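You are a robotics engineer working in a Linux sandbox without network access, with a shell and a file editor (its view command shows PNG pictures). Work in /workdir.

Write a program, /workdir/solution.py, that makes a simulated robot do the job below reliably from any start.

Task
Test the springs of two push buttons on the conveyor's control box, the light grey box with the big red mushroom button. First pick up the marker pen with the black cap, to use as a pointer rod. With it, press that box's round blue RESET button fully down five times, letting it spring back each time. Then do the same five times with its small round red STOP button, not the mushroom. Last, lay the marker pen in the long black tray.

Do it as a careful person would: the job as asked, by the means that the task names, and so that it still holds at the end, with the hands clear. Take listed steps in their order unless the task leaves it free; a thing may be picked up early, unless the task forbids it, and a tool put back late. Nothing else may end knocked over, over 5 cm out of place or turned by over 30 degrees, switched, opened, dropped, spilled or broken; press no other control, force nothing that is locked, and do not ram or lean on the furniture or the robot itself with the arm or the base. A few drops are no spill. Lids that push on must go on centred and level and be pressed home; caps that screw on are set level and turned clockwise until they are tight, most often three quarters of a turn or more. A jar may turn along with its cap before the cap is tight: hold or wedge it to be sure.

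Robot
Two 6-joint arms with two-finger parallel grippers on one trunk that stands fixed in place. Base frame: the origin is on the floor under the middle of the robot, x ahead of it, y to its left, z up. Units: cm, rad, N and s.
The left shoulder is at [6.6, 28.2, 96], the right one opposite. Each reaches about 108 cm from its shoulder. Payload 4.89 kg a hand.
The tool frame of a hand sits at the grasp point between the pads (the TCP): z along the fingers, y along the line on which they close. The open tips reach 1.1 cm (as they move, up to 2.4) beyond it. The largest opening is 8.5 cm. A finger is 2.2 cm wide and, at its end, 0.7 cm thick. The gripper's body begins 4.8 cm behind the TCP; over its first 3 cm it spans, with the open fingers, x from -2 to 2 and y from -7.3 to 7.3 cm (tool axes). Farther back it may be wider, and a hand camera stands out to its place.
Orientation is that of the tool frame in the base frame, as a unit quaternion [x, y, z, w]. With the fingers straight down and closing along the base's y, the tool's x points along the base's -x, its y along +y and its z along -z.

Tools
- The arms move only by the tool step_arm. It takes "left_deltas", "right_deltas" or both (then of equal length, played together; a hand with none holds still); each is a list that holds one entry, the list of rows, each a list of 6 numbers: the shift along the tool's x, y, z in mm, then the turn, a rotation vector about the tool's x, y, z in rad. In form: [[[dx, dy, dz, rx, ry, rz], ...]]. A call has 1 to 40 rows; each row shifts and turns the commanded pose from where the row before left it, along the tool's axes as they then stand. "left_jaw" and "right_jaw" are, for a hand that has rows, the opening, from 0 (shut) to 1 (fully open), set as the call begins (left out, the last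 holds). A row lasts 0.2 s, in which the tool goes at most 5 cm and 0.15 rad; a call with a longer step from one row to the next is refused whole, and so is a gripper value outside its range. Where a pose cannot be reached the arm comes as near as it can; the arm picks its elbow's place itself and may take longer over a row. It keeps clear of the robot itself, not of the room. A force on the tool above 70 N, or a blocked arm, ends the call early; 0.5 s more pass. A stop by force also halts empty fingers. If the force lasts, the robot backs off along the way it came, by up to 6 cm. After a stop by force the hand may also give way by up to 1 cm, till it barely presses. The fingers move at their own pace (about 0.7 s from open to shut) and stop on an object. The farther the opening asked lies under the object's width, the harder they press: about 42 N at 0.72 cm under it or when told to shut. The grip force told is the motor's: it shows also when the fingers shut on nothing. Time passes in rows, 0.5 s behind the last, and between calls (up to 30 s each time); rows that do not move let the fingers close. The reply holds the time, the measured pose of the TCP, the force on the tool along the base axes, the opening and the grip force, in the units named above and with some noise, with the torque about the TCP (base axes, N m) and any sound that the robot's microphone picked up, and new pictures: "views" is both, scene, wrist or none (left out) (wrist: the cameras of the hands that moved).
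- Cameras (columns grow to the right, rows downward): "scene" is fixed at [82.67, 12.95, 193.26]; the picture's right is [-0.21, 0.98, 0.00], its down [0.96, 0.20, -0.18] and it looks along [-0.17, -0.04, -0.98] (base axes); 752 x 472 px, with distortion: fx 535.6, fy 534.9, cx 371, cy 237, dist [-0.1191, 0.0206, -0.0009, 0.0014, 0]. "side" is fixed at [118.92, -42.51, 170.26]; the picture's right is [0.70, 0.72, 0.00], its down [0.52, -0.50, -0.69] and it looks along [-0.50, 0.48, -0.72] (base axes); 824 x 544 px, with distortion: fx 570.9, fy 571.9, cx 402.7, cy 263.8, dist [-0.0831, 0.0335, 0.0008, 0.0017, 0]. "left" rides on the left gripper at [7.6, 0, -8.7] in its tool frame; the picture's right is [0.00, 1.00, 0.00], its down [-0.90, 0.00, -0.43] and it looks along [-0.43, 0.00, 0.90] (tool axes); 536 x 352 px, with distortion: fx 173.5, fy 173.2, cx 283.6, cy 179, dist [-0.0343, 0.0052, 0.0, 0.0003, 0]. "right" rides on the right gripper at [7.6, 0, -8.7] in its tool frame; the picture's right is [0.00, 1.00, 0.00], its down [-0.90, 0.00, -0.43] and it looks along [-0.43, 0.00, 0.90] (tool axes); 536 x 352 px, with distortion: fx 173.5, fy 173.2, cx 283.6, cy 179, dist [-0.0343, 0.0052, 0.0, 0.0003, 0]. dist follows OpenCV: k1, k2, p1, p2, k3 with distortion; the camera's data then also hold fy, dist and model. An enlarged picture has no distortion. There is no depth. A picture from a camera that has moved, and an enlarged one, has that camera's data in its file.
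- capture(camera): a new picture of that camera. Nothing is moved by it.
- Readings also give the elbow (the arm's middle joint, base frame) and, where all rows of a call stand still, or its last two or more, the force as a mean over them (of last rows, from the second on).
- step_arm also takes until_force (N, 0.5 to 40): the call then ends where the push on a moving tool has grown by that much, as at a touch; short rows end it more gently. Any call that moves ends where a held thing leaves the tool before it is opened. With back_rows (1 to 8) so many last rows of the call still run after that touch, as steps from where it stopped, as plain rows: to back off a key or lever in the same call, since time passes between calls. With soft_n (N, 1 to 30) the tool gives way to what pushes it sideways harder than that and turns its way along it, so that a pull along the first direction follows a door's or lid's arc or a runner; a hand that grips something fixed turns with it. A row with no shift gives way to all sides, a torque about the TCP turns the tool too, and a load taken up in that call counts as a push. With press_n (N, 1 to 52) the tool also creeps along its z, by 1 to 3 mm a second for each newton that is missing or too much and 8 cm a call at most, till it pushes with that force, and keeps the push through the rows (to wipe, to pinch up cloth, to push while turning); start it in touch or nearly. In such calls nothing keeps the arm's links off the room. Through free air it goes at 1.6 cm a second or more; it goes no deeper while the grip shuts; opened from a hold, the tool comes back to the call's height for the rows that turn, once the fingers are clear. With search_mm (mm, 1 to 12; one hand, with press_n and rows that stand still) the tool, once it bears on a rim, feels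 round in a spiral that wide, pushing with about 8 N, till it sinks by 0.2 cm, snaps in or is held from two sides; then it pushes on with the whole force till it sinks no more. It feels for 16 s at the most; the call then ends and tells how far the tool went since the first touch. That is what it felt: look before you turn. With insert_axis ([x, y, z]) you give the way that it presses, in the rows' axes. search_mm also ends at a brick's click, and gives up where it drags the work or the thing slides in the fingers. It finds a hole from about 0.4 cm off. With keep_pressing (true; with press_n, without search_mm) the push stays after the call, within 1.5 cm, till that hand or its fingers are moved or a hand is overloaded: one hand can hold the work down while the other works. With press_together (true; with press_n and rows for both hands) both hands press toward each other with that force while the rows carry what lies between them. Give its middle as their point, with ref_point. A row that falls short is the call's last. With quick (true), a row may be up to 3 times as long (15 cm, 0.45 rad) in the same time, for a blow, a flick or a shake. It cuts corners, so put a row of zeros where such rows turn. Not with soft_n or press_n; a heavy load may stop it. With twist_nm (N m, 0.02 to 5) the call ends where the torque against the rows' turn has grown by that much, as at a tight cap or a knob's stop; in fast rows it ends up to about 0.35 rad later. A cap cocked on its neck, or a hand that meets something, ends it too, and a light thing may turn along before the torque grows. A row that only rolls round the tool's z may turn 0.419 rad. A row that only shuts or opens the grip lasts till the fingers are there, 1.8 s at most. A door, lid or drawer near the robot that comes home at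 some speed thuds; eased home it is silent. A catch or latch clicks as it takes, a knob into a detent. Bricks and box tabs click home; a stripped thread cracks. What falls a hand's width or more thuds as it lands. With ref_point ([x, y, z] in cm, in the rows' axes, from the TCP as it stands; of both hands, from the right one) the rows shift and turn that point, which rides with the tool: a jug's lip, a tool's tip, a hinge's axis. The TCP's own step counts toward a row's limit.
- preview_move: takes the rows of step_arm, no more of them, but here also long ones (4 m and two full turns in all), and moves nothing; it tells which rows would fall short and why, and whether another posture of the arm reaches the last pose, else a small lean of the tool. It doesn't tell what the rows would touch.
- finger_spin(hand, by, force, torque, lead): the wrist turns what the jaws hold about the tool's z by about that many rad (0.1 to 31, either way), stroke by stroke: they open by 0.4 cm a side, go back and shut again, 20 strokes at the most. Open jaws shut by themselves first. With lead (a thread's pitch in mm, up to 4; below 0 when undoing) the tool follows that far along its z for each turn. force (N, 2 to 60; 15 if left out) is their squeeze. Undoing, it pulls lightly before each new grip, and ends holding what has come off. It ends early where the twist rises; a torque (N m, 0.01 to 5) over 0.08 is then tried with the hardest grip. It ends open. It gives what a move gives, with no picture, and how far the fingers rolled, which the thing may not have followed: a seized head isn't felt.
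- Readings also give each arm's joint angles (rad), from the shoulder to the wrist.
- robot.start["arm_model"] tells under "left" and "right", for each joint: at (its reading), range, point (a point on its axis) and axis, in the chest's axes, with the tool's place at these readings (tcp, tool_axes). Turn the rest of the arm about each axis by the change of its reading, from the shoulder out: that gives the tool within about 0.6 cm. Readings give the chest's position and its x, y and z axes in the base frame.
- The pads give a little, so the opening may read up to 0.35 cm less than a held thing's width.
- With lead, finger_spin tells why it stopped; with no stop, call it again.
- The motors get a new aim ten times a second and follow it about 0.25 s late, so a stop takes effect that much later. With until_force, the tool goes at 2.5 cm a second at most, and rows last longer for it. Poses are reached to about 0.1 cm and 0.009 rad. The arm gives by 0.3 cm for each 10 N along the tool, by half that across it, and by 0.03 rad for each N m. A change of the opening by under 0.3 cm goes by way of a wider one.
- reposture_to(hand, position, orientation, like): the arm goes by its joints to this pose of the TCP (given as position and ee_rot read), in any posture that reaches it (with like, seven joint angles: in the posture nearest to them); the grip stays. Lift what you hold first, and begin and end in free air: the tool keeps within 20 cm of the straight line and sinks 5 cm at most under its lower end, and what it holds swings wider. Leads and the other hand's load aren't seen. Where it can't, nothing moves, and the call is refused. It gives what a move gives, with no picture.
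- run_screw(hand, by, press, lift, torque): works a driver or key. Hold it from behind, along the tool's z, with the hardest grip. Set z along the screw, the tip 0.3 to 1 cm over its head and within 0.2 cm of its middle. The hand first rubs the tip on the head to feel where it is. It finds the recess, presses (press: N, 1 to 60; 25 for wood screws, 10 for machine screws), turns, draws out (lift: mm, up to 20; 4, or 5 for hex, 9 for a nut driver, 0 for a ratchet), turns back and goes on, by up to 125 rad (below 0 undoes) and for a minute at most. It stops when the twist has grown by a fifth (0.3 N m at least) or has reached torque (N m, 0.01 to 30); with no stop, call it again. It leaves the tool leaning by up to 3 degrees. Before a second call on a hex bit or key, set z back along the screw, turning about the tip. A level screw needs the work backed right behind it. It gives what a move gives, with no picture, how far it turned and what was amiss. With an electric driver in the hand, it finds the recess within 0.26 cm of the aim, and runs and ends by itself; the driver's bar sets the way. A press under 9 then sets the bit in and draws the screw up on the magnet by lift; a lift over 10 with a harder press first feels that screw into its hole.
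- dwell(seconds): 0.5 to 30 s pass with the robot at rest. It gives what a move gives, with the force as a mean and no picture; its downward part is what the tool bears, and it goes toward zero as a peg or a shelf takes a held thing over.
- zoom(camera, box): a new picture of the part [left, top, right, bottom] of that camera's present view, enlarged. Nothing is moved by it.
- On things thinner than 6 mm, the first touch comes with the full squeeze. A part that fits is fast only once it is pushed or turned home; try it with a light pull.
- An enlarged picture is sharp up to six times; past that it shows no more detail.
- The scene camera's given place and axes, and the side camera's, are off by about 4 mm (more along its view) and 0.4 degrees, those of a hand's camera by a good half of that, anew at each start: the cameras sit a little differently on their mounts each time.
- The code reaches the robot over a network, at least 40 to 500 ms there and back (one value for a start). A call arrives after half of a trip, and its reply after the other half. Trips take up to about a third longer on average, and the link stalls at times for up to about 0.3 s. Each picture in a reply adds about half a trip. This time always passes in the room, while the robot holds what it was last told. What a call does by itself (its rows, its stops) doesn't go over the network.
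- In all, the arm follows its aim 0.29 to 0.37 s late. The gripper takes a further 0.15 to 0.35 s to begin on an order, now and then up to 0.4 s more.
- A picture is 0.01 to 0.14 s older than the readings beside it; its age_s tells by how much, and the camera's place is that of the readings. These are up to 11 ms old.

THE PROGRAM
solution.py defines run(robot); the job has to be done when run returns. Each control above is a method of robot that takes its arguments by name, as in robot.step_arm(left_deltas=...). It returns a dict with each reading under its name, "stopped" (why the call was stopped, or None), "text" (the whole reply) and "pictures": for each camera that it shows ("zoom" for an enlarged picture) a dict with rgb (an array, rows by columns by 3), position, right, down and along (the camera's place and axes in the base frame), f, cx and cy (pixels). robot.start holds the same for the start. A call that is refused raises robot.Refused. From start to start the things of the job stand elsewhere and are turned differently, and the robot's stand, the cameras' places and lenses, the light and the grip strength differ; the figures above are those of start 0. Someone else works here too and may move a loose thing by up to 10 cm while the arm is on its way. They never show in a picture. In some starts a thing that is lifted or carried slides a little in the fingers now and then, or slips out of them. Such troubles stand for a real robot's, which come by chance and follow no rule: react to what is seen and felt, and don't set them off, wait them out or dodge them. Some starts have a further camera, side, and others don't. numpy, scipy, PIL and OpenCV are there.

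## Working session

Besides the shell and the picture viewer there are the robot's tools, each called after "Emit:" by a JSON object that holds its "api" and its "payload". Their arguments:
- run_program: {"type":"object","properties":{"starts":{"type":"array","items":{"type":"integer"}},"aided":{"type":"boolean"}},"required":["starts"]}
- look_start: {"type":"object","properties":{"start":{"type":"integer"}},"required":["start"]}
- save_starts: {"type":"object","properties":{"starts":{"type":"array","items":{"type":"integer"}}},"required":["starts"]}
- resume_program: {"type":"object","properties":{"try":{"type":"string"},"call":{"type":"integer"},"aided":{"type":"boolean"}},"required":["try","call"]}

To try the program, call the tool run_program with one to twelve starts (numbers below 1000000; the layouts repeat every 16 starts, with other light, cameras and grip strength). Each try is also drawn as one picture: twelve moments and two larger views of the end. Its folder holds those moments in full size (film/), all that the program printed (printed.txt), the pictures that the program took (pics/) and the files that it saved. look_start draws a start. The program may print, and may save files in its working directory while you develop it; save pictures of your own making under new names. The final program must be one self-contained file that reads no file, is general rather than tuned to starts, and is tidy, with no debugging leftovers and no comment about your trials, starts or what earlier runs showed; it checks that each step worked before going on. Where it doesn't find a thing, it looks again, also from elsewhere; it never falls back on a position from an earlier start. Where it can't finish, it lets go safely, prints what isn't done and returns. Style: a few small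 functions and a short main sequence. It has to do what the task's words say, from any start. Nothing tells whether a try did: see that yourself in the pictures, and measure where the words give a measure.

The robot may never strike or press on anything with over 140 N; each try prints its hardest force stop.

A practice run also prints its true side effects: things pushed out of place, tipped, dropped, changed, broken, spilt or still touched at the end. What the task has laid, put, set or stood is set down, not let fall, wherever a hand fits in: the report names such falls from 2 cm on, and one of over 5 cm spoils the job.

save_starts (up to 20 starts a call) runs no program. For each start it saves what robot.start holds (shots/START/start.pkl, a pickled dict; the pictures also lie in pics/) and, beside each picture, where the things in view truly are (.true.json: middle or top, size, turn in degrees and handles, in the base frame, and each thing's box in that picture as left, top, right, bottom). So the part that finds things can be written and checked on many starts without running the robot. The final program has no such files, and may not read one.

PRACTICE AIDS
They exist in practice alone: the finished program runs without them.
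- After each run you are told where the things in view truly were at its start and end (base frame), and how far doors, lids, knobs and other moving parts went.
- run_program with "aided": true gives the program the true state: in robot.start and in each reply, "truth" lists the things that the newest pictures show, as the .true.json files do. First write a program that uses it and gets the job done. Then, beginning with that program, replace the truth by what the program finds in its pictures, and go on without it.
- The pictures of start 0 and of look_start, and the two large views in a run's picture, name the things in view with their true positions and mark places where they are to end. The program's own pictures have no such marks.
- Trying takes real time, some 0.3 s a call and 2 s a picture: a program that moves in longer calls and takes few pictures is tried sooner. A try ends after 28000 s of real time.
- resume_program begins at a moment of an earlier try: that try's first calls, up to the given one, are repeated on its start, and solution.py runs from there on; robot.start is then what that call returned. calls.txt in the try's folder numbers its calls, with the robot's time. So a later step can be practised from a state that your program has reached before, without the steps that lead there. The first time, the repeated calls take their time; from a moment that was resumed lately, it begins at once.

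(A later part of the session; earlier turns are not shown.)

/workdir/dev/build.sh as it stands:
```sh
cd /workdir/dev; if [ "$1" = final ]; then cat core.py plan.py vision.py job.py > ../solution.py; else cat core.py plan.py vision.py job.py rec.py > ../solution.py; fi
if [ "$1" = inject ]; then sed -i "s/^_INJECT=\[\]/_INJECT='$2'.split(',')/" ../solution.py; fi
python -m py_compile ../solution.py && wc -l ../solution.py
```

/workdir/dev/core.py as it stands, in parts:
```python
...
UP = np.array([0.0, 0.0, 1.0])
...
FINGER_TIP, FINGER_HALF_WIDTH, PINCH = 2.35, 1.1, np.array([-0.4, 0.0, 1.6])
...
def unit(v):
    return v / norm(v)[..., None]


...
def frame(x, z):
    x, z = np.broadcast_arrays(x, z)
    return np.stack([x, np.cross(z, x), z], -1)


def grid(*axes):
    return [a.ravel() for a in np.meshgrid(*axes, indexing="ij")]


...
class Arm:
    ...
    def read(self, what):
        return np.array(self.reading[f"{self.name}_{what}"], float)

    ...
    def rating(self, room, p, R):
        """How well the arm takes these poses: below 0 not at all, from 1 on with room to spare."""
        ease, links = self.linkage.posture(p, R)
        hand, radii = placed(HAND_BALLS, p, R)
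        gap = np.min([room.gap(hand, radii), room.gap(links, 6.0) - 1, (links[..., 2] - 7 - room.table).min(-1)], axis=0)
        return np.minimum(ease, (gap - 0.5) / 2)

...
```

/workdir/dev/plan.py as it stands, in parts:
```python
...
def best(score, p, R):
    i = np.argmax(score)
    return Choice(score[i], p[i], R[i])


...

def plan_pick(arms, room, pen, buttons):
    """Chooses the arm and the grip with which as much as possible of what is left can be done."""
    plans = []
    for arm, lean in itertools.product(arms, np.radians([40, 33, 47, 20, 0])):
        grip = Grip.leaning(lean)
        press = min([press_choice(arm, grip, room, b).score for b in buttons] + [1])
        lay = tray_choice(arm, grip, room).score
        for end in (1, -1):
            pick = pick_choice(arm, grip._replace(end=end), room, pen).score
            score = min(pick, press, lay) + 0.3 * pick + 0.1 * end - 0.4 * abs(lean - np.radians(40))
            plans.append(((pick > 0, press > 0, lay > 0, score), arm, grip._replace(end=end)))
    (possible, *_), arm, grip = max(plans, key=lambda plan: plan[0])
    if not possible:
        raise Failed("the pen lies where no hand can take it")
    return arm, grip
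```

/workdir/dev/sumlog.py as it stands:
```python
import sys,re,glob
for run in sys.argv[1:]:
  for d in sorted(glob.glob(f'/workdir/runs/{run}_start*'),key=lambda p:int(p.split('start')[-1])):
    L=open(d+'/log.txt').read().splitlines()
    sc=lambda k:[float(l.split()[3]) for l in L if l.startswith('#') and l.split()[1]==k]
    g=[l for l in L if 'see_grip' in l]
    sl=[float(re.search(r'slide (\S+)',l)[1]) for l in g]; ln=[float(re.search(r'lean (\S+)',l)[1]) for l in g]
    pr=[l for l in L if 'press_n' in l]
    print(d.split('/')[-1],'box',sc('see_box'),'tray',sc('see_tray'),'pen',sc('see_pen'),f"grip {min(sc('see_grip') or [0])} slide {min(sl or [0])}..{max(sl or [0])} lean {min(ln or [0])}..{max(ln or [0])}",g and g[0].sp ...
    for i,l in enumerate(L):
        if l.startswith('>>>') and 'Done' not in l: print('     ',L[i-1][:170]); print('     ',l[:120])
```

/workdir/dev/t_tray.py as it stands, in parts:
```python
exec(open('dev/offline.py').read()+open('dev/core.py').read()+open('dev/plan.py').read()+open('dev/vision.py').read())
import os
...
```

```bash
cd /workdir; python dev/sumlog.py 018 | cut -c1-230; for s in 51 52 53; do echo == $s; sed -n 5,16p runs/018_start$s/log.txt | cut -c1-210; done
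```

```text
018_start48 box [0.88, 0.92, 0.84] tray [0.66, 0.39, 0.66] pen [0.74, 0.75, 0.65] grip 0.34 slide 0.02..0.21 lean 39.1..40.9 left  end 1 presses 10 clicks 10
018_start49 box [0.86, 0.87, 0.83] tray [0.65, 0.62, 0.69] pen [0.78, 0.73, 0.72] grip 0.33 slide -0.1..0.12 lean 36.3..41.9 left  end 1 presses 10 clicks 10
018_start50 box [0.92, 0.92, 0.89] tray [0.69, 0.33, 0.71] pen [0.66, 0.77, 0.71] grip 0.36 slide -0.37..-0.09 lean 38.2..40.3 left  end 1 presses 10 clicks 10
018_start51 box [0.71, 0.89, 0.81] tray [0.56, 0.56, 0.49, 0.48] pen [0.75, 0.73, 0.75, 0.72, 0.71] grip 0.34 slide 0.0..0.11 lean 31.6..39.8 right  end 1 presses 10 clicks 10
        #17 t=63.1 right 4 {'right_jaw': 0.32941176470588235} p=[64.73, -27.67, 82.92] F=[-0.4, -0.4, 0.0] w=2.81   [56.2, -28.1, 80.9] 
      >>> Trying again: the fingers did not close on the pen
018_start52 box [0.84, 0.9, 0.83] tray [0.57, 0.57, 0.25, 0.54] pen [0.7, 0.72, 0.69, 0.71, 0.62] grip 0.33 slide 0.1..0.18 lean 39.5..40.9 right  end 1 presses 10 clicks 10
        #14 t=60.4 right 34 {'until_force': 4} p=[62.43, -0.49, 84.09] F=[-0.9, 0.0, 2.2] w=4.03  stopped in row 13 (right hand): the force on the tool change [57.7, 2.6, 80.9]
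      >>> Trying again: the fingers met something above the pen
018_start53 box [0.88, 0.9, 0.81] tray [0.72, 0.72, 0.66, 0.72] pen [0.66, 0.71, 0.64, 0.67, 0.7] grip 0.36 slide 0.33..0.78 lean 19.4..20.4 left  end 1 presses 10 clicks 10
        #17 t=60.6 left 4 {'left_jaw': 0.32941176470588235} p=[67.47, 8.31, 84.42] F=[0.9, 0.3, 0.4] w=2.84   [65.7, 4.3, 81.0] 
      >>> Trying again: the fingers did not close on the pen
018_start54 box [0.81, 0.85, 0.75] tray [0.78, 0.65, 0.8] pen [0.62, 0.69, 0.65] grip 0.31 slide -0.12..0.03 lean 38.2..41.8 left  end 1 presses 10 clicks 10
018_start55 box [0.8, 0.87, 0.81] tray [0.56, 0.56, 0.62] pen [0.66, 0.68, 0.65] grip 0.33 slide -0.17..-0.04 lean 38.1..41.0 left  end 1 presses 10 clicks 10
018_start56 box [0.83, 0.83, 0.76] tray [0.69, 0.69, 0.41, 0.69] pen [0.68, 0.39, 0.72, 0.75, 0.71] grip 0.34 slide 0.03..0.19 lean 38.4..39.5 left  end 1 presses 10 clicks 10
      #12 see_pen left 0.39 err [3.79, 8.02, -0.13] -168.5 pitch -0.0 true [59.4, -18.2, 80.8] 38.0 156 at [63.2, -10.2, 80.7] [-0.65, -0.76, -0.0] (3.8s)
      >>> Trying again: the pen was not where it had been seen
018_start57 box [0.75, 0.89, 0.82] tray [0.67, 0.54, 0.66] pen [0.62, 0.62, 0.73] grip 0.31 slide -0.14..-0.05 lean 37.9..43.4 right  end 1 presses 10 clicks 10
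018_start58 box [0.71, 0.87, 0.79] tray [0.66, 0.64, 0.71] pen [0.66, 0.66, 0.69] grip 0.35 slide -0.13..0.04 lean 38.4..39.2 right  end 1 presses 10 clicks 10
018_start59 box [0.84, 0.85, 0.76] tray [0.58, 0.44, 0.58] pen [0.74, 0.73, 0.64] grip 0.35 slide -0.25..0.21 lean 37.0..41.4 left  end 1 presses 10 clicks 10
== 51
#10 see_pen scene 0.75 err [0.39, 0.22, -0.28] 0.9 pitch -0.0 true [65.2, -28.5, 80.9] -37.0 0 at [65.6, -28.3, 80.6] [0.81, -0.59, -0.0] (10.6s)
  #11 t=49.0 right 26 {'right_jaw': 0.47058823529411764} p=[65.06, -28.2, 89.18] F=[0.3, -1.0, 0.0] w=3.96   [65.2, -28.5, 80.9] 
#12 see_pen right 0.73 err [0.2, 0.29, -0.13] 0.7 pitch 0.0 true [65.2, -28.5, 80.9] -37.0 0 at [65.4, -28.2, 80.8] [0.81, -0.59, 0.0] (2.4s)
  #14 t=58.3 right 34 {'until_force': 4} p=[64.83, -27.6, 82.43] F=[0.3, 0.7, 0.6] w=3.96  stopped in row 24 (right hand): the force on the tool change [56.2, -28.1, 80.9] 
  #16 t=61.5 right 4 {'right_jaw': 0.0} p=[64.82, -27.6, 82.63] F=[-1.4, 0.3, -0.4] w=0.0   [56.2, -28.1, 80.9] 
  #17 t=63.1 right 4 {'right_jaw': 0.32941176470588235} p=[64.73, -27.67, 82.92] F=[-0.4, -0.4, 0.0] w=2.81   [56.2, -28.1, 80.9] 
>>> Trying again: the fingers did not close on the pen
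#20 see_tray scene 0.56 err [0.61, 0.16, -0.18] -0.2 at [96.7, -14.4, 92.6] 76 (6.0s)
#21 see_pen scene 0.75 err [0.37, 0.17, -0.28] -0.2 pitch -0.0 true [56.2, -28.1, 80.9] -41.0 0 at [56.6, -27.9, 80.6] [0.75, -0.66, -0.0] (5.8s)
  #22 t=88.8 right 25 {'right_jaw': 0.47058823529411764} p=[56.14, -27.56, 89.26] F=[0.2, -0.5, 0.4] w=3.99   [56.2, -28.1, 80.9] 
#23 see_pen right 0.72 err [0.19, 0.27, -0.1] 0.3 pitch 0.0 true [56.2, -28.1, 80.9] -41.0 0 at [56.4, -27.8, 80.8] [0.76, -0.65, 0.0] (2.6s)
  #25 t=98.4 right 34 {'until_force': 4} p=[55.83, -27.2, 82.41] F=[0.9, -1.1, 0.3] w=3.99  stopped in row 25 (right hand): the force on the tool change [56.2, -28.1, 80.9] 
== 52
#10 see_pen scene 0.70 err [0.23, 0.03, -0.38] 1.0 pitch -0.0 true [62.9, -0.9, 80.9] -19.0 0 at [63.1, -0.9, 80.5] [0.95, -0.31, -0.0] (5.4s)
  #11 t=53.1 right 30 {'right_jaw': 0.47058823529411764} p=[62.48, -0.67, 88.93] F=[-0.1, 0.4, -0.6] w=4.03   [62.9, -0.9, 80.9] 
#12 see_pen right 0.72 err [0.02, 0.2, -0.31] 0.0 pitch 0.0 true [62.9, -0.9, 80.9] -19.0 0 at [62.9, -0.7, 80.6] [0.95, -0.33, 0.0] (2.4s)
  #14 t=60.4 right 34 {'until_force': 4} p=[62.43, -0.49, 84.09] F=[-0.9, 0.0, 2.2] w=4.03  stopped in row 13 (right hand): the force on the tool change [57.7, 2.6, 80.9] 
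>>> Trying again: the fingers met something above the pen
#17 see_tray scene 0.57 err [0.08, -0.19, -0.38] -0.2 at [78.7, -15.8, 79.6] 13 (5.8s)
#18 see_pen scene 0.69 err [0.22, -0.01, -0.38] 0.8 pitch -0.0 true [57.6, 2.6, 80.9] -16.0 0 at [57.8, 2.6, 80.5] [0.96, -0.26, -0.0] (8.5s)
  #19 t=90.4 right 30 {'right_jaw': 0.47058823529411764} p=[57.11, 2.72, 89.5] F=[0.1, 0.1, -0.7] w=4.03   [57.6, 2.6, 80.9] 
#20 see_pen right 0.71 err [0.06, 0.16, -0.3] 0.5 pitch -0.0 true [57.6, 2.6, 80.9] -16.0 0 at [57.7, 2.8, 80.6] [0.96, -0.27, -0.0] (2.6s)
  #23 t=100.9 right 34 {'until_force': 4} p=[56.86, 2.92, 82.43] F=[0.7, 0.0, 0.6] w=4.03  stopped in row 24 (right hand): the force on the tool change [57.6, 2.6, 80.9] 
  #25 t=104.3 right 4 {'right_jaw': 0.0} p=[56.87, 2.94, 82.62] F=[0.3, 0.3, -0.4] w=1.65   [57.6, 2.6, 80.9] 
#26 see_grip right 0.36 err along 0.01 back -0.11 y -0.13 tilt est 0.8 true 1 yaw -16.0 | slide 0.10 lean 40.3 end 1 (0.8s)
== 53
#10 see_pen scene 0.66 err [0.12, -0.02, 0.01] -1.5 pitch -0.0 true [67.6, 10.2, 80.9] -100.0 0 at [67.7, 10.2, 80.9] [-0.2, -0.98, -0.0] (6.6s)
  #11 t=47.5 left 24 {'left_jaw': 0.47058823529411764} p=[67.35, 8.41, 89.38] F=[0.0, 0.0, -0.4] w=4.05   [67.6, 10.2, 80.9] 
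#12 see_pen left 0.71 err [0.12, 0.22, 0.26] -0.6 pitch -0.3 true [67.6, 10.2, 80.9] -100.0 0 at [67.7, 10.4, 81.2] [-0.18, -0.98, -0.0] (2.2s)
  #14 t=55.5 left 34 {'until_force': 4} p=[67.42, 8.24, 83.95] F=[0.2, -0.3, 0.3] w=4.05  stopped in row 18 (left hand): the force on the tool changed [64.8, 4.4, 80.9] 
  #16 t=59.0 left 4 {'left_jaw': 0.0} p=[67.46, 8.31, 84.09] F=[1.3, 0.3, -0.5] w=0.0   [65.7, 4.3, 81.0] 
  #17 t=60.6 left 4 {'left_jaw': 0.32941176470588235} p=[67.47, 8.31, 84.42] F=[0.9, 0.3, 0.4] w=2.84   [65.7, 4.3, 81.0] 
>>> Trying again: the fingers did not close on the pen
#20 see_tray scene 0.72 err [0.17, 0.34, 0.01] 0.9 at [72.5, -20.2, 80.0] 58 (6.9s)
#21 see_pen scene 0.64 err [0.13, -0.02, -0.09] -0.6 pitch 0.0 true [65.7, 4.3, 81.0] -101.0 54 at [65.8, 4.3, 80.9] [-0.2, -0.98, 0.0] (16.6s)
  #22 t=87.8 left 25 {'left_jaw': 0.47058823529411764} p=[66.03, 4.97, 90.05] F=[-0.4, 0.3, 0.1] w=4.01   [65.7, 4.3, 81.0] 
#23 see_pen left 0.67 err [0.06, -0.17, 0.08] 0.3 pitch -0.0 true [65.7, 4.3, 81.0] -101.0 54 at [65.8, 4.1, 81.1] [-0.19, -0.98, -0.0] (7.9s)
  #25 t=97.7 left 34 {'until_force': 4} p=[65.9, 4.66, 82.49] F=[0.1, 0.0, 1.3] w=4.01  stopped in row 26 (left hand): the force on the tool changed [65.7, 4.3, 81.0] 
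```

```bash
cd /workdir; sh dev/build.sh inject carry,tray; grep -n "^_INJECT" solution.py
```

```text
950 ../solution.py
881:_INJECT='carry,tray'.split(',')
```

Emit:
{"api": "run_program", "payload": {"starts": [60,61,62,63,64,65,66,67,68,69,70,71], "aided": true}}

```text
start 60: the program ran to its end; ended at 260 s after 92 calls; force stops 0; side effects: none; picture: runs/019_start60/film.png
truly, at the start (base frame, cm): marker pen middle [50.4, 25.9, 80.9], turned -40.0 degrees; reset button middle [81.2, 21.0, 86.8], slid to -0.0 (shut 0.0, open 0.4); belt stop button middle [74.0, 21.0, 86.8], slid to -0.0 (shut 0.0, open 0.4); black parts tray top [80.5, -11.2, 80.4], turned 144.0 degrees; belt direction switch middle [72.8, 15.0, 88.6], turned to -25.0 degrees (shut -25.0, open 25.0); radio module middle [53.9, -40.0, 81.5], turned -90.0 degrees; parts tray middle [80.5, -11.2, 81.1], turned 144.0 degrees; main switch middle [74.5, 33.5, 87.4], turned to 90.0 degrees (shut 0.0, open 90.0); belt start button middle [74.0, 26.5, 86.8], slid to -0.0 (shut 0.0, open 0.4)
truly, at the end (base frame, cm): marker pen middle [75.5, -9.2, 81.3], turned -60.0 degrees; reset button middle [81.2, 21.0, 86.8], slid to -0.0 (shut 0.0, open 0.4); belt stop button middle [74.0, 21.0, 86.8], slid to -0.0 (shut 0.0, open 0.4); black parts tray top [80.5, -11.3, 80.4], turned 144.0 degrees; radio module middle [53.9, -40.0, 81.5], turned -90.0 degrees
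truly, parts that move: reset button slides from 0 (shut) to 4 (open) mm: -0 at the start, -0 to 4 on the way, -0 at the end; belt stop button slides from 0 (shut) to 4 (open) mm: -0 at the start, -0 to 4 on the way, -0 at the end; belt direction switch turns from -25 (shut) to 25 (open) degrees: -25 at the start, -25 to -25 on the way, -25 at the end; main switch turns from 0 (shut) to 90 (open) degrees: 90 at the start, 90 to 90 on the way, 90 at the end; belt start button slides from 0 (shut) to 4 (open) mm: -0 at the start, -0 to -0 on the way, -0 at the end; shuttle switch turns from -25 (shut) to 25 (open) degrees: -25 at the start, -25 to -25 on the way, -25 at the end; belt speed dial turns from 0 (shut) to 180 (open) degrees: 90 at the start, 90 to 90 on the way, 90 at the end; emergency stop button slides from 0 (shut) to 8 (open) mm: 0 at the start, 0 to 0 on the way, 0 at the end
Trying again: the pen slipped out of the fingers
Done.

start 61: the program ran to its end; ended at 286 s after 108 calls; force stops 0; side effects: none; picture: runs/019_start61/film.png
truly, at the start (base frame, cm): marker pen middle [55.0, -1.1, 80.9], turned -171.0 degrees; reset button middle [91.2, 11.0, 86.8], slid to -0.0 (shut 0.0, open 0.4); belt stop button middle [84.0, 11.0, 86.8], slid to -0.0 (shut 0.0, open 0.4); black parts tray top [78.4, -22.9, 80.4], turned -39.0 degrees; main switch middle [84.5, 23.5, 87.4], turned to 90.0 degrees (shut 0.0, open 90.0); belt start button middle [84.0, 16.5, 86.8], slid to -0.0 (shut 0.0, open 0.4)
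truly, at the end (base frame, cm): marker pen middle [78.4, -22.8, 81.4], turned -62.0 degrees; reset button middle [91.2, 11.0, 86.8], slid to -0.0 (shut 0.0, open 0.4); belt stop button middle [84.0, 11.0, 86.8], slid to -0.0 (shut 0.0, open 0.4); black parts tray top [78.4, -22.9, 80.4], turned -39.0 degrees; radio module middle [53.6, -50.0, 81.5], turned -90.0 degrees
truly, parts that move: reset button slides from 0 (shut) to 4 (open) mm: -0 at the start, -0 to 4 on the way, -0 at the end; belt stop button slides from 0 (shut) to 4 (open) mm: -0 at the start, -0 to 4 on the way, -0 at the end; main switch turns from 0 (shut) to 90 (open) degrees: 90 at the start, 90 to 90 on the way, 90 at the end; belt start button slides from 0 (shut) to 4 (open) mm: -0 at the start, -0 to -0 on the way, -0 at the end; belt direction switch turns from -25 (shut) to 25 (open) degrees: -25 at the start, -25 to -25 on the way, -25 at the end; shuttle switch turns from -25 (shut) to 25 (open) degrees: -25 at the start, -25 to -25 on the way, -25 at the end; belt speed dial turns from 0 (shut) to 180 (open) degrees: 90 at the start, 90 to 90 on the way, 90 at the end; emergency stop button slides from 0 (shut) to 8 (open) mm: 0 at the start, 0 to 0 on the way, 0 at the end
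Trying again: the pen slipped out of the fingers
Trying again: RESET cannot be pressed with this grip
Done.

start 62: the program ran to its end; ended at 222 s after 92 calls; force stops 0; side effects: none; picture: runs/019_start62/film.png
truly, at the start (base frame, cm): marker pen middle [60.5, 14.0, 80.9], turned -58.0 degrees; reset button middle [81.2, 16.0, 86.8], slid to -0.0 (shut 0.0, open 0.4); belt stop button middle [74.0, 16.0, 86.8], slid to -0.0 (shut 0.0, open 0.4); black parts tray top [67.9, -22.8, 80.4], turned 62.0 degrees; main switch middle [74.5, 28.5, 87.4], turned to 90.0 degrees (shut 0.0, open 90.0); kitchen scale tare button middle [71.4, 39.5, 81.9], slid to -0.0 (shut 0.0, open 0.2); belt start button middle [74.0, 21.5, 86.8], slid to -0.0 (shut 0.0, open 0.4); emergency stop button middle [83.5, 28.5, 88.9], slid to 0.0 (shut 0.0, open 0.8); belt speed dial middle [81.2, 21.5, 87.2], turned to 90.0 degrees (shut 0.0, open 180.0); kitchen scale middle [80.0, 45.0, 80.9], turned -90.0 degrees; belt direction switch middle [72.8, 10.0, 88.6], turned to -25.0 degrees (shut -25.0, open 25.0); parts tray middle [67.9, -22.8, 81.1], turned 62.0 degrees; shuttle switch middle [80.3, 10.0, 88.6], turned to -25.0 degrees (shut -25.0, open 25.0)
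truly, at the end (base frame, cm): marker pen middle [67.5, -23.1, 81.4], turned -107.0 degrees; reset button middle [81.2, 16.0, 86.8], slid to -0.0 (shut 0.0, open 0.4); belt stop button middle [74.0, 16.0, 86.8], slid to -0.0 (shut 0.0, open 0.4); black parts tray top [67.9, -22.8, 80.4], turned 62.0 degrees; radio module middle [46.5, -45.0, 81.5], turned -90.0 degrees
truly, parts that move: reset button slides from 0 (shut) to 4 (open) mm: -0 at the start, -0 to 4 on the way, -0 at the end; belt stop button slides from 0 (shut) to 4 (open) mm: -0 at the start, -0 to 4 on the way, -0 at the end; main switch turns from 0 (shut) to 90 (open) degrees: 90 at the start, 90 to 90 on the way, 90 at the end; kitchen scale tare button slides from 0 (shut) to 2 (open) mm: -0 at the start, -0 to -0 on the way, -0 at the end; belt start button slides from 0 (shut) to 4 (open) mm: -0 at the start, -0 to -0 on the way, -0 at the end; emergency stop button slides from 0 (shut) to 8 (open) mm: 0 at the start, 0 to 0 on the way, 0 at the end; belt speed dial turns from 0 (shut) to 180 (open) degrees: 90 at the start, 90 to 90 on the way, 90 at the end; belt direction switch turns from -25 (shut) to 25 (open) degrees: -25 at the start, -25 to -25 on the way, -25 at the end
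Trying again: the pen slipped out of the fingers
Done.

start 63: the program ran to its end; ended at 215 s after 96 calls; force stops 0; side effects: none; picture: runs/019_start63/film.png
truly, at the start (base frame, cm): marker pen middle [57.7, -16.5, 80.9], turned 61.0 degrees; reset button middle [91.2, 11.0, 86.8], slid to -0.0 (shut 0.0, open 0.4); belt stop button middle [84.0, 11.0, 86.8], slid to -0.0 (shut 0.0, open 0.4); black parts tray top [90.9, -19.3, 80.4], turned -23.0 degrees
truly, at the end (base frame, cm): marker pen middle [85.5, -17.5, 81.3], turned -60.0 degrees; reset button middle [91.2, 11.0, 86.8], slid to -0.0 (shut 0.0, open 0.4); belt stop button middle [84.0, 11.0, 86.8], slid to -0.0 (shut 0.0, open 0.4); black parts tray top [90.9, -19.3, 80.4], turned -23.0 degrees
truly, parts that move: reset button slides from 0 (shut) to 4 (open) mm: -0 at the start, -0 to 4 on the way, -0 at the end; belt stop button slides from 0 (shut) to 4 (open) mm: -0 at the start, -0 to 4 on the way, -0 at the end; belt direction switch turns from -25 (shut) to 25 (open) degrees: -25 at the start, -25 to -25 on the way, -25 at the end; belt start button slides from 0 (shut) to 4 (open) mm: -0 at the start, -0 to -0 on the way, -0 at the end; shuttle switch turns from -25 (shut) to 25 (open) degrees: -25 at the start, -25 to -25 on the way, -25 at the end; belt speed dial turns from 0 (shut) to 180 (open) degrees: 90 at the start, 90 to 90 on the way, 90 at the end; main switch turns from 0 (shut) to 90 (open) degrees: 90 at the start, 90 to 90 on the way, 90 at the end; emergency stop button slides from 0 (shut) to 8 (open) mm: 0 at the start, 0 to 0 on the way, 0 at the end
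Trying again: the pen slipped out of the fingers
Done.

start 64: the program ran to its end; ended at 221 s after 94 calls; force stops 0; side effects: none; picture: runs/019_start64/film.png
truly, at the start (base frame, cm): marker pen middle [66.4, 18.2, 80.9], turned 38.0 degrees; reset button middle [91.2, 16.0, 86.8], slid to -0.0 (shut 0.0, open 0.4); belt stop button middle [84.0, 16.0, 86.8], slid to -0.0 (shut 0.0, open 0.4); black parts tray top [84.0, -19.9, 80.4], turned 127.0 degrees
truly, at the end (base frame, cm): marker pen middle [83.2, -19.6, 81.2], turned 115.0 degrees; reset button middle [91.2, 16.0, 86.8], slid to -0.0 (shut 0.0, open 0.4); belt stop button middle [84.0, 16.0, 86.8], slid to -0.0 (shut 0.0, open 0.4); black parts tray top [84.0, -20.1, 80.4], turned 128.0 degrees; radio module middle [55.4, -45.0, 81.5], turned -90.0 degrees
truly, parts that move: reset button slides from 0 (shut) to 4 (open) mm: -0 at the start, -0 to 4 on the way, -0 at the end; belt stop button slides from 0 (shut) to 4 (open) mm: -0 at the start, -0 to 4 on the way, -0 at the end; belt start button slides from 0 (shut) to 4 (open) mm: -0 at the start, -0 to -0 on the way, -0 at the end; belt direction switch turns from -25 (shut) to 25 (open) degrees: -25 at the start, -25 to -25 on the way, -25 at the end; main switch turns from 0 (shut) to 90 (open) degrees: 90 at the start, 90 to 90 on the way, 90 at the end; belt speed dial turns from 0 (shut) to 180 (open) degrees: 90 at the start, 90 to 90 on the way, 90 at the end; shuttle switch turns from -25 (shut) to 25 (open) degrees: -25 at the start, -25 to -25 on the way, -25 at the end; emergency stop button slides from 0 (shut) to 8 (open) mm: 0 at the start, 0 to 0 on the way, 0 at the end
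Trying again: the pen slipped out of the fingers
Done.

start 65: the program ran to its end; ended at 244 s after 95 calls; force stops 0; side effects: none; picture: runs/019_start65/film.png
truly, at the start (base frame, cm): marker pen middle [64.7, 20.6, 80.9], turned -145.0 degrees; reset button middle [91.2, 16.0, 86.8], slid to -0.0 (shut 0.0, open 0.4); belt stop button middle [84.0, 16.0, 86.8], slid to -0.0 (shut 0.0, open 0.4); black parts tray top [63.6, -16.2, 80.4], turned 79.0 degrees; parts tray middle [63.6, -16.2, 81.1], turned 79.0 degrees; main switch middle [84.5, 28.5, 87.4], turned to 90.0 degrees (shut 0.0, open 90.0); belt start button middle [84.0, 21.5, 86.8], slid to -0.0 (shut 0.0, open 0.4); belt direction switch middle [82.8, 10.0, 88.6], turned to -25.0 degrees (shut -25.0, open 25.0)
truly, at the end (base frame, cm): marker pen middle [63.8, -16.5, 81.3], turned -102.0 degrees; reset button middle [91.2, 16.0, 86.8], slid to -0.0 (shut 0.0, open 0.4); belt stop button middle [84.0, 16.0, 86.8], slid to -0.0 (shut 0.0, open 0.4); black parts tray top [63.6, -16.3, 80.4], turned 79.0 degrees
truly, parts that move: reset button slides from 0 (shut) to 4 (open) mm: -0 at the start, -0 to 4 on the way, -0 at the end; belt stop button slides from 0 (shut) to 4 (open) mm: -0 at the start, -0 to 4 on the way, -0 at the end; main switch turns from 0 (shut) to 90 (open) degrees: 90 at the start, 90 to 90 on the way, 90 at the end; belt start button slides from 0 (shut) to 4 (open) mm: -0 at the start, -0 to -0 on the way, -0 at the end; belt direction switch turns from -25 (shut) to 25 (open) degrees: -25 at the start, -25 to -25 on the way, -25 at the end; belt speed dial turns from 0 (shut) to 180 (open) degrees: 90 at the start, 90 to 90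 on the way, 90 at the end; shuttle switch turns from -25 (shut) to 25 (open) degrees: -25 at the start, -25 to -25 on the way, -25 at the end; emergency stop button slides from 0 (shut) to 8 (open) mm: 0 at the start, 0 to 0 on the way, 0 at the end
Trying again: the pen slipped out of the fingers
Done.

start 66: the program ran to its end; ended at 327 s after 129 calls; force stops 0; side effects: none; picture: runs/019_start66/film.png
truly, at the start (base frame, cm): marker pen middle [47.8, 2.3, 80.9], turned 69.0 degrees; reset button middle [86.2, 21.0, 86.8], slid to -0.0 (shut 0.0, open 0.4); belt stop button middle [79.0, 21.0, 86.8], slid to -0.0 (shut 0.0, open 0.4); black parts tray top [76.4, -19.7, 80.4], turned 119.0 degrees; main switch middle [79.5, 33.5, 87.4], turned to 90.0 degrees (shut 0.0, open 90.0); belt start button middle [79.0, 26.5, 86.8], slid to -0.0 (shut 0.0, open 0.4); kitchen scale tare button middle [76.4, 44.5, 81.9], slid to -0.0 (shut 0.0, open 0.2); belt direction switch middle [77.8, 15.0, 88.6], turned to -25.0 degrees (shut -25.0, open 25.0); emergency stop button middle [88.5, 33.5, 88.9], slid to 0.0 (shut 0.0, open 0.8); belt speed dial middle [86.2, 26.5, 87.2], turned to 90.0 degrees (shut 0.0, open 180.0); parts tray middle [76.4, -19.7, 81.1], turned 119.0 degrees; shuttle switch middle [85.3, 15.0, 88.6], turned to -25.0 degrees (shut -25.0, open 25.0); kitchen scale middle [85.0, 50.0, 80.9], turned -90.0 degrees; radio module middle [52.8, -40.0, 81.5], turned -90.0 degrees
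truly, at the end (base frame, cm): marker pen middle [76.6, -20.1, 81.2], turned 107.0 degrees; reset button middle [86.2, 21.0, 86.8], slid to -0.0 (shut 0.0, open 0.4); belt stop button middle [79.0, 21.0, 86.8], slid to -0.0 (shut 0.0, open 0.4); black parts tray top [76.4, -19.7, 80.4], turned 119.0 degrees; radio module middle [52.8, -40.0, 81.5], turned -90.0 degrees
truly, parts that move: reset button slides from 0 (shut) to 4 (open) mm: -0 at the start, -0 to 4 on the way, -0 at the end; belt stop button slides from 0 (shut) to 4 (open) mm: -0 at the start, -0 to 4 on the way, -0 at the end; main switch turns from 0 (shut) to 90 (open) degrees: 90 at the start, 90 to 90 on the way, 90 at the end; belt start button slides from 0 (shut) to 4 (open) mm: -0 at the start, -0 to -0 on the way, -0 at the end; kitchen scale tare button slides from 0 (shut) to 2 (open) mm: -0 at the start, -0 to -0 on the way, -0 at the end; belt direction switch turns from -25 (shut) to 25 (open) degrees: -25 at the start, -25 to -25 on the way, -25 at the end; emergency stop button slides from 0 (shut) to 8 (open) mm: 0 at the start, 0 to 0 on the way, 0 at the end; belt speed dial turns from 0 (shut) to 180 (open) degrees: 90 at the start, 90 to 90 on the way, 90 at the end
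Trying again: the pen was not where it had been seen
Trying again: the pen slipped out of the fingers
Trying again: the pen slipped out of the fingers
Trying again: the pen slipped out of the fingers
Done.

start 67: the program ran to its end; ended at 180 s after 41 calls; force stops 0; side effects: marker was dropped, not set down; marker pen was let fall 14 cm into its place; picture: runs/019_start67/film.png
truly, at the start (base frame, cm): marker pen middle [65.2, -28.5, 80.9], turned -37.0 degrees; reset button middle [86.2, 21.0, 86.8], slid to -0.0 (shut 0.0, open 0.4); belt stop button middle [79.0, 21.0, 86.8], slid to -0.0 (shut 0.0, open 0.4); black parts tray top [96.1, -14.6, 93.2], turned 76.0 degrees; belt direction switch middle [77.8, 15.0, 88.6], turned to -25.0 degrees (shut -25.0, open 25.0); belt start button middle [79.0, 26.5, 86.8], slid to -0.0 (shut 0.0, open 0.4); main switch middle [79.5, 33.5, 87.4], turned to 90.0 degrees (shut 0.0, open 90.0)
truly, at the end (base frame, cm): marker pen middle [81.2, 8.7, 81.0], turned -170.0 degrees; reset button middle [86.2, 21.0, 86.8], slid to -0.0 (shut 0.0, open 0.4); belt stop button middle [79.0, 21.0, 86.8], slid to -0.0 (shut 0.0, open 0.4); black parts tray top [96.1, -14.6, 93.2], turned 76.0 degrees
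truly, parts that move: reset button slides from 0 (shut) to 4 (open) mm: -0 at the start, -0 to -0 on the way, -0 at the end; belt stop button slides from 0 (shut) to 4 (open) mm: -0 at the start, -0 to -0 on the way, -0 at the end; belt direction switch turns from -25 (shut) to 25 (open) degrees: -25 at the start, -25 to -25 on the way, -25 at the end; belt start button slides from 0 (shut) to 4 (open) mm: -0 at the start, -0 to -0 on the way, -0 at the end; main switch turns from 0 (shut) to 90 (open) degrees: 90 at the start, 90 to 90 on the way, 90 at the end; shuttle switch turns from -25 (shut) to 25 (open) degrees: -25 at the start, -25 to -25 on the way, -25 at the end; belt speed dial turns from 0 (shut) to 180 (open) degrees: 90 at the start, 90 to 90 on the way, 90 at the end; emergency stop button slides from 0 (shut) to 8 (open) mm: 0 at the start, 0 to 0 on the way, 0 at the end
Trying again: the pen slipped out of the fingers
Trying again: the pen lies where no hand can take it
Trying again: the pen lies where no hand can take it
Trying again: the pen lies where no hand can take it
Trying again: the pen lies where no hand can take it
Trying again: the pen lies where no hand can take it
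Trying again: the pen lies where no hand can take it
Trying again: the pen lies where no hand can take it
Trying again: the pen lies where no hand can take it
Trying again: the pen lies where no hand can take it
Not done: presses left ['RESET', 'RESET', 'RESET', 'RESET', 'RESET', 'STOP', 'STOP', 'STOP', 'STOP', 'STOP']; the pen was not seen to lie in the tray.

start 68: the program ran to its end; ended at 208 s after 96 calls; force stops 0; side effects: marker was dropped, not set down; marker pen was let fall 13 cm into its place; picture: runs/019_start68/film.png
truly, at the start (base frame, cm): marker pen middle [62.9, -0.9, 80.9], turned -19.0 degrees; reset button middle [81.2, 11.0, 86.8], slid to -0.0 (shut 0.0, open 0.4); belt stop button middle [74.0, 11.0, 86.8], slid to -0.0 (shut 0.0, open 0.4); black parts tray top [78.6, -15.6, 80.4], turned -167.0 degrees; main switch middle [74.5, 23.5, 87.4], turned to 90.0 degrees (shut 0.0, open 90.0); belt start button middle [74.0, 16.5, 86.8], slid to -0.0 (shut 0.0, open 0.4)
truly, at the end (base frame, cm): marker pen middle [73.8, -16.5, 81.4], turned 36.0 degrees; reset button middle [81.2, 11.0, 86.8], slid to -0.0 (shut 0.0, open 0.4); belt stop button middle [74.0, 11.0, 86.8], slid to -0.0 (shut 0.0, open 0.4); black parts tray top [78.6, -15.6, 80.4], turned -167.0 degrees; radio module middle [58.0, -46.5, 81.5], turned -90.0 degrees
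truly, parts that move: reset button slides from 0 (shut) to 4 (open) mm: -0 at the start, -0 to 4 on the way, -0 at the end; belt stop button slides from 0 (shut) to 4 (open) mm: -0 at the start, -0 to 4 on the way, -0 at the end; main switch turns from 0 (shut) to 90 (open) degrees: 90 at the start, 90 to 90 on the way, 90 at the end; belt start button slides from 0 (shut) to 4 (open) mm: -0 at the start, -0 to -0 on the way, -0 at the end; belt direction switch turns from -25 (shut) to 25 (open) degrees: -25 at the start, -25 to -25 on the way, -25 at the end; shuttle switch turns from -25 (shut) to 25 (open) degrees: -25 at the start, -25 to -25 on the way, -25 at the end; belt speed dial turns from 0 (shut) to 180 (open) degrees: 90 at the start, 90 to 90 on the way, 90 at the end; emergency stop button slides from 0 (shut) to 8 (open) mm: 0 at the start, 0 to 0 on the way, 0 at the end
Trying again: the pen slipped out of the fingers
Done.

start 69: the program ran to its end; ended at 256 s after 93 calls; force stops 0; side effects: marker was dropped, not set down; marker pen was let fall 13 cm into its place; picture: runs/019_start69/film.png
truly, at the start (base frame, cm): marker pen middle [67.6, 10.2, 80.9], turned -101.0 degrees; reset button middle [86.2, 16.0, 86.8], slid to -0.0 (shut 0.0, open 0.4); belt stop button middle [79.0, 16.0, 86.8], slid to -0.0 (shut 0.0, open 0.4); black parts tray top [72.3, -20.5, 80.4], turned -123.0 degrees
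truly, at the end (base frame, cm): marker pen middle [77.8, 3.5, 80.8], turned 6.0 degrees; reset button middle [86.2, 16.0, 86.8], slid to -0.0 (shut 0.0, open 0.4); belt stop button middle [79.0, 16.0, 86.8], slid to -0.0 (shut 0.0, open 0.4); black parts tray top [72.3, -20.5, 80.4], turned -123.0 degrees; radio module middle [48.6, -45.0, 81.5], turned -90.0 degrees
truly, parts that move: reset button slides from 0 (shut) to 4 (open) mm: -0 at the start, -0 to 4 on the way, -0 at the end; belt stop button slides from 0 (shut) to 4 (open) mm: -0 at the start, -0 to 4 on the way, -0 at the end; belt direction switch turns from -25 (shut) to 25 (open) degrees: -25 at the start, -25 to -25 on the way, -25 at the end; belt start button slides from 0 (shut) to 4 (open) mm: -0 at the start, -0 to -0 on the way, -0 at the end; shuttle switch turns from -25 (shut) to 25 (open) degrees: -25 at the start, -25 to -25 on the way, -25 at the end; main switch turns from 0 (shut) to 90 (open) degrees: 90 at the start, 90 to 90 on the way, 90 at the end; belt speed dial turns from 0 (shut) to 180 (open) degrees: 90 at the start, 90 to 90 on the way, 90 at the end; emergency stop button slides from 0 (shut) to 8 (open) mm: 0 at the start, 0 to 0 on the way, 0 at the end
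Trying again: the pen slipped out of the fingers
Trying again: the pen lies where no hand can take it
Trying again: the pen lies where no hand can take it
Trying again: the pen lies where no hand can take it
Trying again: the pen lies where no hand can take it
Trying again: the pen lies where no hand can take it
Trying again: the pen lies where no hand can take it
Trying again: the pen lies where no hand can take it
Trying again: the pen lies where no hand can take it
Trying again: the pen lies where no hand can take it
Not done: presses left []; the pen was not seen to lie in the tray.

start 70: the program ran to its end; ended at 728 s after 151 calls; force stops 0; side effects: marker was dropped, not set down; marker pen was let fall 9 cm into its place; picture: runs/019_start70/film.png
truly, at the start (base frame, cm): marker pen middle [58.4, -3.1, 80.9], turned 114.0 degrees; reset button middle [86.2, 16.0, 86.8], slid to -0.0 (shut 0.0, open 0.4); belt stop button middle [79.0, 16.0, 86.8], slid to -0.0 (shut 0.0, open 0.4); black parts tray top [60.3, -21.9, 80.4], turned 167.0 degrees; main switch middle [79.5, 28.5, 87.4], turned to 90.0 degrees (shut 0.0, open 90.0); belt start button middle [79.0, 21.5, 86.8], slid to -0.0 (shut 0.0, open 0.4); belt direction switch middle [77.8, 10.0, 88.6], turned to -25.0 degrees (shut -25.0, open 25.0); belt speed dial middle [86.2, 21.5, 87.2], turned to 90.0 degrees (shut 0.0, open 180.0); kitchen scale tare button middle [76.4, 39.5, 81.9], slid to -0.0 (shut 0.0, open 0.2); emergency stop button middle [88.5, 28.5, 88.9], slid to 0.0 (shut 0.0, open 0.8); shuttle switch middle [85.3, 10.0, 88.6], turned to -25.0 degrees (shut -25.0, open 25.0); parts tray middle [60.3, -21.9, 81.1], turned 167.0 degrees
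truly, at the end (base frame, cm): marker pen middle [85.8, 16.0, 94.1], turned -4.0 degrees; reset button middle [86.2, 16.0, 86.8], slid to -0.0 (shut 0.0, open 0.4); belt stop button middle [79.0, 16.0, 86.8], slid to -0.0 (shut 0.0, open 0.4); black parts tray top [60.3, -21.9, 80.4], turned 167.0 degrees; radio module middle [63.0, -49.9, 81.5], turned -90.0 degrees
truly, parts that move: reset button slides from 0 (shut) to 4 (open) mm: -0 at the start, -0 to -0 on the way, -0 at the end; belt stop button slides from 0 (shut) to 4 (open) mm: -0 at the start, -0 to -0 on the way, -0 at the end; main switch turns from 0 (shut) to 90 (open) degrees: 90 at the start, 90 to 90 on the way, 90 at the end; belt start button slides from 0 (shut) to 4 (open) mm: -0 at the start, -0 to -0 on the way, -0 at the end; belt direction switch turns from -25 (shut) to 25 (open) degrees: -25 at the start, -25 to -25 on the way, -25 at the end; belt speed dial turns from 0 (shut) to 180 (open) degrees: 90 at the start, 90 to 90 on the way, 90 at the end; kitchen scale tare button slides from 0 (shut) to 2 (open) mm: -0 at the start, -0 to -0 on the way, -0 at the end; emergency stop button slides from 0 (shut) to 8 (open) mm: 0 at the start, 0 to 0 on the way, 0 at the end
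Trying again: the pen slipped out of the fingers
Trying again: the pen was not found
Trying again: the pen was not found
Trying again: the pen was not found
Trying again: the pen was not found
Trying again: the pen was not found
Trying again: the pen was not found
Trying again: the pen was not found
Trying again: the pen was not where it had been seen
Trying again: the pen was not where it had been seen
Not done: presses left ['RESET', 'RESET', 'RESET', 'RESET', 'RESET', 'STOP', 'STOP', 'STOP', 'STOP', 'STOP']; the pen was not seen to lie in the tray.

start 71: the program ran to its end; ended at 217 s after 93 calls; force stops 0; side effects: none; picture: runs/019_start71/film.png
truly, at the start (base frame, cm): marker pen middle [62.1, -17.1, 80.9], turned -85.0 degrees; reset button middle [91.2, 16.0, 86.8], slid to -0.0 (shut 0.0, open 0.4); belt stop button middle [84.0, 16.0, 86.8], slid to -0.0 (shut 0.0, open 0.4); black parts tray top [83.8, -9.0, 80.4], turned 89.0 degrees; radio module middle [58.8, -45.0, 81.5], turned -90.0 degrees
truly, at the end (base frame, cm): marker pen middle [84.0, -8.7, 81.4], turned -67.0 degrees; reset button middle [91.2, 16.0, 86.8], slid to -0.0 (shut 0.0, open 0.4); belt stop button middle [84.0, 16.0, 86.8], slid to -0.0 (shut 0.0, open 0.4); black parts tray top [83.8, -9.0, 80.4], turned 89.0 degrees; radio module middle [58.8, -45.0, 81.5], turned -90.0 degrees
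truly, parts that move: reset button slides from 0 (shut) to 4 (open) mm: -0 at the start, -0 to 4 on the way, -0 at the end; belt stop button slides from 0 (shut) to 4 (open) mm: -0 at the start, -0 to 4 on the way, -0 at the end; belt direction switch turns from -25 (shut) to 25 (open) degrees: -25 at the start, -25 to -25 on the way, -25 at the end; belt start button slides from 0 (shut) to 4 (open) mm: -0 at the start, -0 to -0 on the way, -0 at the end; shuttle switch turns from -25 (shut) to 25 (open) degrees: -25 at the start, -25 to -25 on the way, -25 at the end; main switch turns from 0 (shut) to 90 (open) degrees: 90 at the start, 90 to 90 on the way, 90 at the end; belt speed dial turns from 0 (shut) to 180 (open) degrees: 90 at the start, 90 to 90 on the way, 90 at the end; emergency stop button slides from 0 (shut) to 8 (open) mm: 0 at the start, 0 to 0 on the way, 0 at the end
Trying again: the fingers did not close on the pen
Trying again: the left arm did not get to [ 38.  58. 118.]: None
Done.
```

```bash
cd /workdir; grep -B3 -A2 ">>>" runs/019_start66/log.txt | cut -c1-190; echo; sed -n 5,20p runs/019_start71/log.txt | cut -c1-190; sed -n 11,24p runs/019_start71/calls.txt
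```

```text
#10 see_pen scene 0.69 err [-0.02, -0.31, -0.42] 0.0 pitch -0.0 true [47.8, 2.3, 80.9] 69.0 0 at [47.8, 2.0, 80.5] [0.36, 0.93, -0.0] (8.7s)
  #11 t=48.1 left 24 {'left_jaw': 0.47058823529411764} p=[47.56, 1.36, 89.13] F=[1.0, 0.4, 0.0] w=3.99   [52.6, -2.2, 80.9] 
#12 see_pen left 0.38 err [5.46, 6.64, -0.52] -179.1 pitch 0.0 true [53.3, -3.0, 81.0] 49.0 55 at [58.8, 3.6, 80.5] [-0.64, -0.76, 0.0] (4.5s)
>>> Trying again: the pen was not where it had been seen
#14 see_tray scene 0.60 err [0.17, -0.34, -0.42] -0.5 at [76.6, -20.0, 79.6] 119 (10.8s)
#15 see_pen scene 0.74 err [0.09, -0.38, -0.52] 1.4 pitch -0.0 true [53.3, -3.0, 81.0] 49.0 54 at [53.4, -3.4, 80.5] [0.64, 0.77, -0.0] (12.6s)
--
  #22 t=87.2 left 4 {'left_jaw': 0.0} p=[52.48, -3.5, 82.55] F=[0.9, 0.3, 0.0] w=1.68   [53.1, -2.9, 81.0] 
#23 see_grip left 0.38 err along -0.02 back -0.27 y -0.08 tilt est 0.7 true 55 yaw 50.0 | slide 0.12 lean 40.6 end 1 (0.9s)
  #25 t=92.9 left 29 {} p=[59.47, 1.91, 92.78] F=[0.3, -0.3, 0.6] w=0.0  stopped in row 10 (left hand): the held thing left the tool; [56.6, -2.7, 80.9] 
>>> Trying again: the pen slipped out of the fingers
#27 see_tray scene 0.59 err [-0.14, -0.44, -0.42] 0.1 at [76.3, -20.1, 79.6] 119 (5.2s)
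#28 see_pen scene 0.71 err [0.1, -0.4, -0.42] 0.6 pitch -0.0 true [56.6, -2.7, 80.9] 58.0 18 at [56.7, -3.1, 80.5] [0.52, 0.85, -0.0] (5.4s)
--
  #85 t=196.6 left 7 {'press_n': 9} p=[77.07, 20.93, 94.41] F=[-1.2, -0.4, 10.1] w=1.68 click  [78.8, 21.1, 93.7] [-0.0, 0.4]
#88 see_grip left 0.38 err along -0.11 back 0.17 y -0.15 tilt est 89.4 true 89 yaw -154.0 | slide -0.21 lean 39.9 end 1 (2.8s)
  #89 t=201.7 left 7 {'press_n': 9} p=[77.1, 20.83, 94.43] F=[-0.4, 0.3, 8.3] w=1.68 click  [78.9, 21.0, 93.7] [-0.0, 0.4]
>>> INJECTED tray 0.15 [76.8, 19.23, 103.52] 0.0
>>> Trying again: the pen slipped out of the fingers
#94 see_tray scene 0.60 err [0.16, -0.27, 0.09] -0.1 at [76.6, -20.0, 80.1] 119 (4.2s)
#95 see_pen scene 0.76 err [-0.15, -0.2, 0.19] 0.7 pitch 0.0 true [84.0, 23.1, 86.8] -88.0 162 at [83.9, 22.9, 87.0] [0.05, -1.0, 0.0] (5.5s)
--
  #101 t=247.6 left 4 {'left_jaw': 0.0} p=[83.65, 22.9, 88.66] F=[0.3, -0.1, 2.2] w=1.65   [83.8, 23.1, 86.8] 
#102 see_grip left 0.40 err along -0.03 back 0.06 y -0.17 tilt est 0.1 true 163 yaw -87.0 | slide -0.01 lean 19.8 end -1 (0.6s)
  #104 t=253.8 left 39 {} p=[83.01, 18.83, 98.09] F=[-0.2, 0.5, -0.3] w=0.01  stopped in row 8 (left hand): the held thing left the tool;  [83.6, 23.1, 86.8] 
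>>> Trying again: the pen slipped out of the fingers
#106 see_tray scene 0.60 err [0.17, -0.24, 0.09] -0.5 at [76.6, -19.9, 80.1] 118 (4.1s)
#107 see_pen scene 0.78 err [-0.12, -0.22, 0.19] 1.0 pitch -0.0 true [83.6, 23.1, 86.8] -87.0 162 at [83.5, 22.9, 87.0] [0.07, -1.0, -0.0] (5.4s)
--
  #122 t=313.9 left 4 {'left_jaw': 0.32941176470588235} p=[76.42, -19.55, 83.91] F=[0.3, 0.4, -0.8] w=2.76   [76.6, -20.1, 81.2] 
#125 see_tray scene 0.60 err [0.17, -0.23, 0.09] -0.5 at [76.6, -19.9, 80.1] 118 (4.0s)
#126 see_pen scene 0.72 err [0.4, 0.05, 0.19] -5.4 pitch -0.0 true [76.6, -20.1, 81.2] 107.0 162 at [77.0, -20.1, 81.4] [-0.2, 0.98, -0.0] (5.3s)
>>> Done.

#10 see_pen scene 0.62 err [-0.07, -0.03, 0.22] 0.4 pitch -0.0 true [62.1, -17.1, 80.9] -85.0 0 at [62.0, -17.1, 81.1] [0.09, -1.0, -0.0] (3.8s)
  #11 t=49.4 left 30 {'left_jaw': 0.47058823529411764} p=[61.93, -16.36, 89.79] F=[-0.2, 0.0, -0.2] w=3.97   [62.1, -17.1, 80.9] 
#12 see_pen left 0.65 err [0.36, -0.02, 0.42] 0.6 pitch -0.0 true [62.1, -17.1, 80.9] -85.0 0 at [62.5, -17.1, 81.3] [0.1, -1.0, -0.0] (2.5s)
  #15 t=60.7 left 34 {'until_force': 4} p=[62.45, -16.42, 82.43] F=[-1.0, 0.6, 0.1] w=3.97  stopped in row 28 (left hand): the force on the tool changed [69.6, -21.2, 81.0] 
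  #17 t=63.9 left 4 {'left_jaw': 0.0} p=[62.43, -16.4, 82.65] F=[0.0, -0.1, -0.2] w=0.0   [69.6, -21.2, 81.0] 
  #18 t=65.5 left 4 {'left_jaw': 0.32941176470588235} p=[62.34, -16.34, 82.93] F=[0.5, 0.0, -0.5] w=2.79   [69.6, -21.2, 81.0] 
>>> Trying again: the fingers did not close on the pen
>>> INJECTED carry 0.71 [40.82, 50.18, 114.72] 0.0
>>> Trying again: the left arm did not get to [ 38.  58. 118.]: None
#21 see_tray scene 0.61 err [0.38, 0.1, 0.22] -0.2 at [84.2, -8.9, 80.2] 89 (7.2s)
#22 see_pen scene 0.67 err [-0.08, 0.04, 0.12] 0.0 pitch -0.0 true [69.6, -21.2, 81.0] -78.0 36 at [69.5, -21.2, 81.1] [0.21, -0.98, -0.0] (4.1s)
  #23 t=100.2 left 32 {'left_jaw': 0.47058823529411764} p=[69.06, -20.36, 89.77] F=[0.7, -0.1, 0.0] w=3.96   [69.6, -21.2, 81.0] 
#24 see_pen left 0.63 err [0.34, 0.04, 0.28] 0.2 pitch 0.0 true [69.6, -21.2, 81.0] -78.0 36 at [69.9, -21.2, 81.3] [0.21, -0.98, 0.0] (2.6s)
  #26 t=110.2 left 34 {'until_force': 4} p=[69.86, -20.46, 82.43] F=[0.3, -0.2, 0.5] w=3.96  stopped in row 29 (left hand): the force on the tool changed [69.6, -21.2, 81.0] 
  #28 t=113.4 left 4 {'left_jaw': 0.0} p=[69.86, -20.43, 82.63] F=[0.0, -0.6, -0.6] w=1.7   [69.9, -21.2, 81.0] 
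#29 see_grip left 0.34 err along 0.13 back -0.05 y -0.12 tilt est 1.2 true 35 yaw -78.0 | slide 0.16 lean 39.0 end 1 (1.8s)
11 49.4 s step_arm
12 49.6 s zoom
13 53.4 s step_arm
14 54.4 s step_arm
15 60.7 s step_arm
16 61.7 s step_arm
17 63.9 s step_arm
18 65.5 s step_arm
19 67.1 s step_arm
20 73.4 s step_arm
21 75.4 s step_arm
22 77.6 s step_arm
23 79.4 s step_arm
24 79.7 s zoom
```

```bash
cd /workdir; python - <<'E'
s=open('dev/plan.py').read()
s=s.replace('''def plan_pick(''','''def rake_choice(arm, room, pen):
    """The best pose for the shut fingertips behind the pen, with the hand banked toward the open side."""
    side, end, behind, lean = grid([-1, 1], [-1, 1], [1.7, 1.3, 0.9, 0.5], [0, 0.35, 0.7])
    away = np.outer(side, unit(np.cross(pen.axis, UP)))
    tips = pen.centre - behind[:, None] * away
    z = -np.cos(lean)[:, None] * unit(UP + 0.6 * away) + np.outer(end * np.sin(lean), pen.axis)
    R = frame(unit(end[:, None] * pen.axis - (z @ pen.axis * end)[:, None] * z), z)
    p = tips - FINGER_TIP * z
    drawn = (pen.centre + RAKE_STROKE * away)[:, None] + np.outer([-4, 0, 4], pen.axis)
    score = np.min([arm.rating(room, p, R) + 0.5, room.spare(tips[:, None]) - 0.8, room.spare(drawn) - 1], axis=0)
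    return best(np.minimum(score, 0.3) + 0.1 * behind + 0.02 * np.minimum(room.spare(drawn), 8) - 0.05 * lean, p, R)


def plan_pick(''')
open('dev/plan.py','w').write(s)
E
echo
```

```text
(no output)
```

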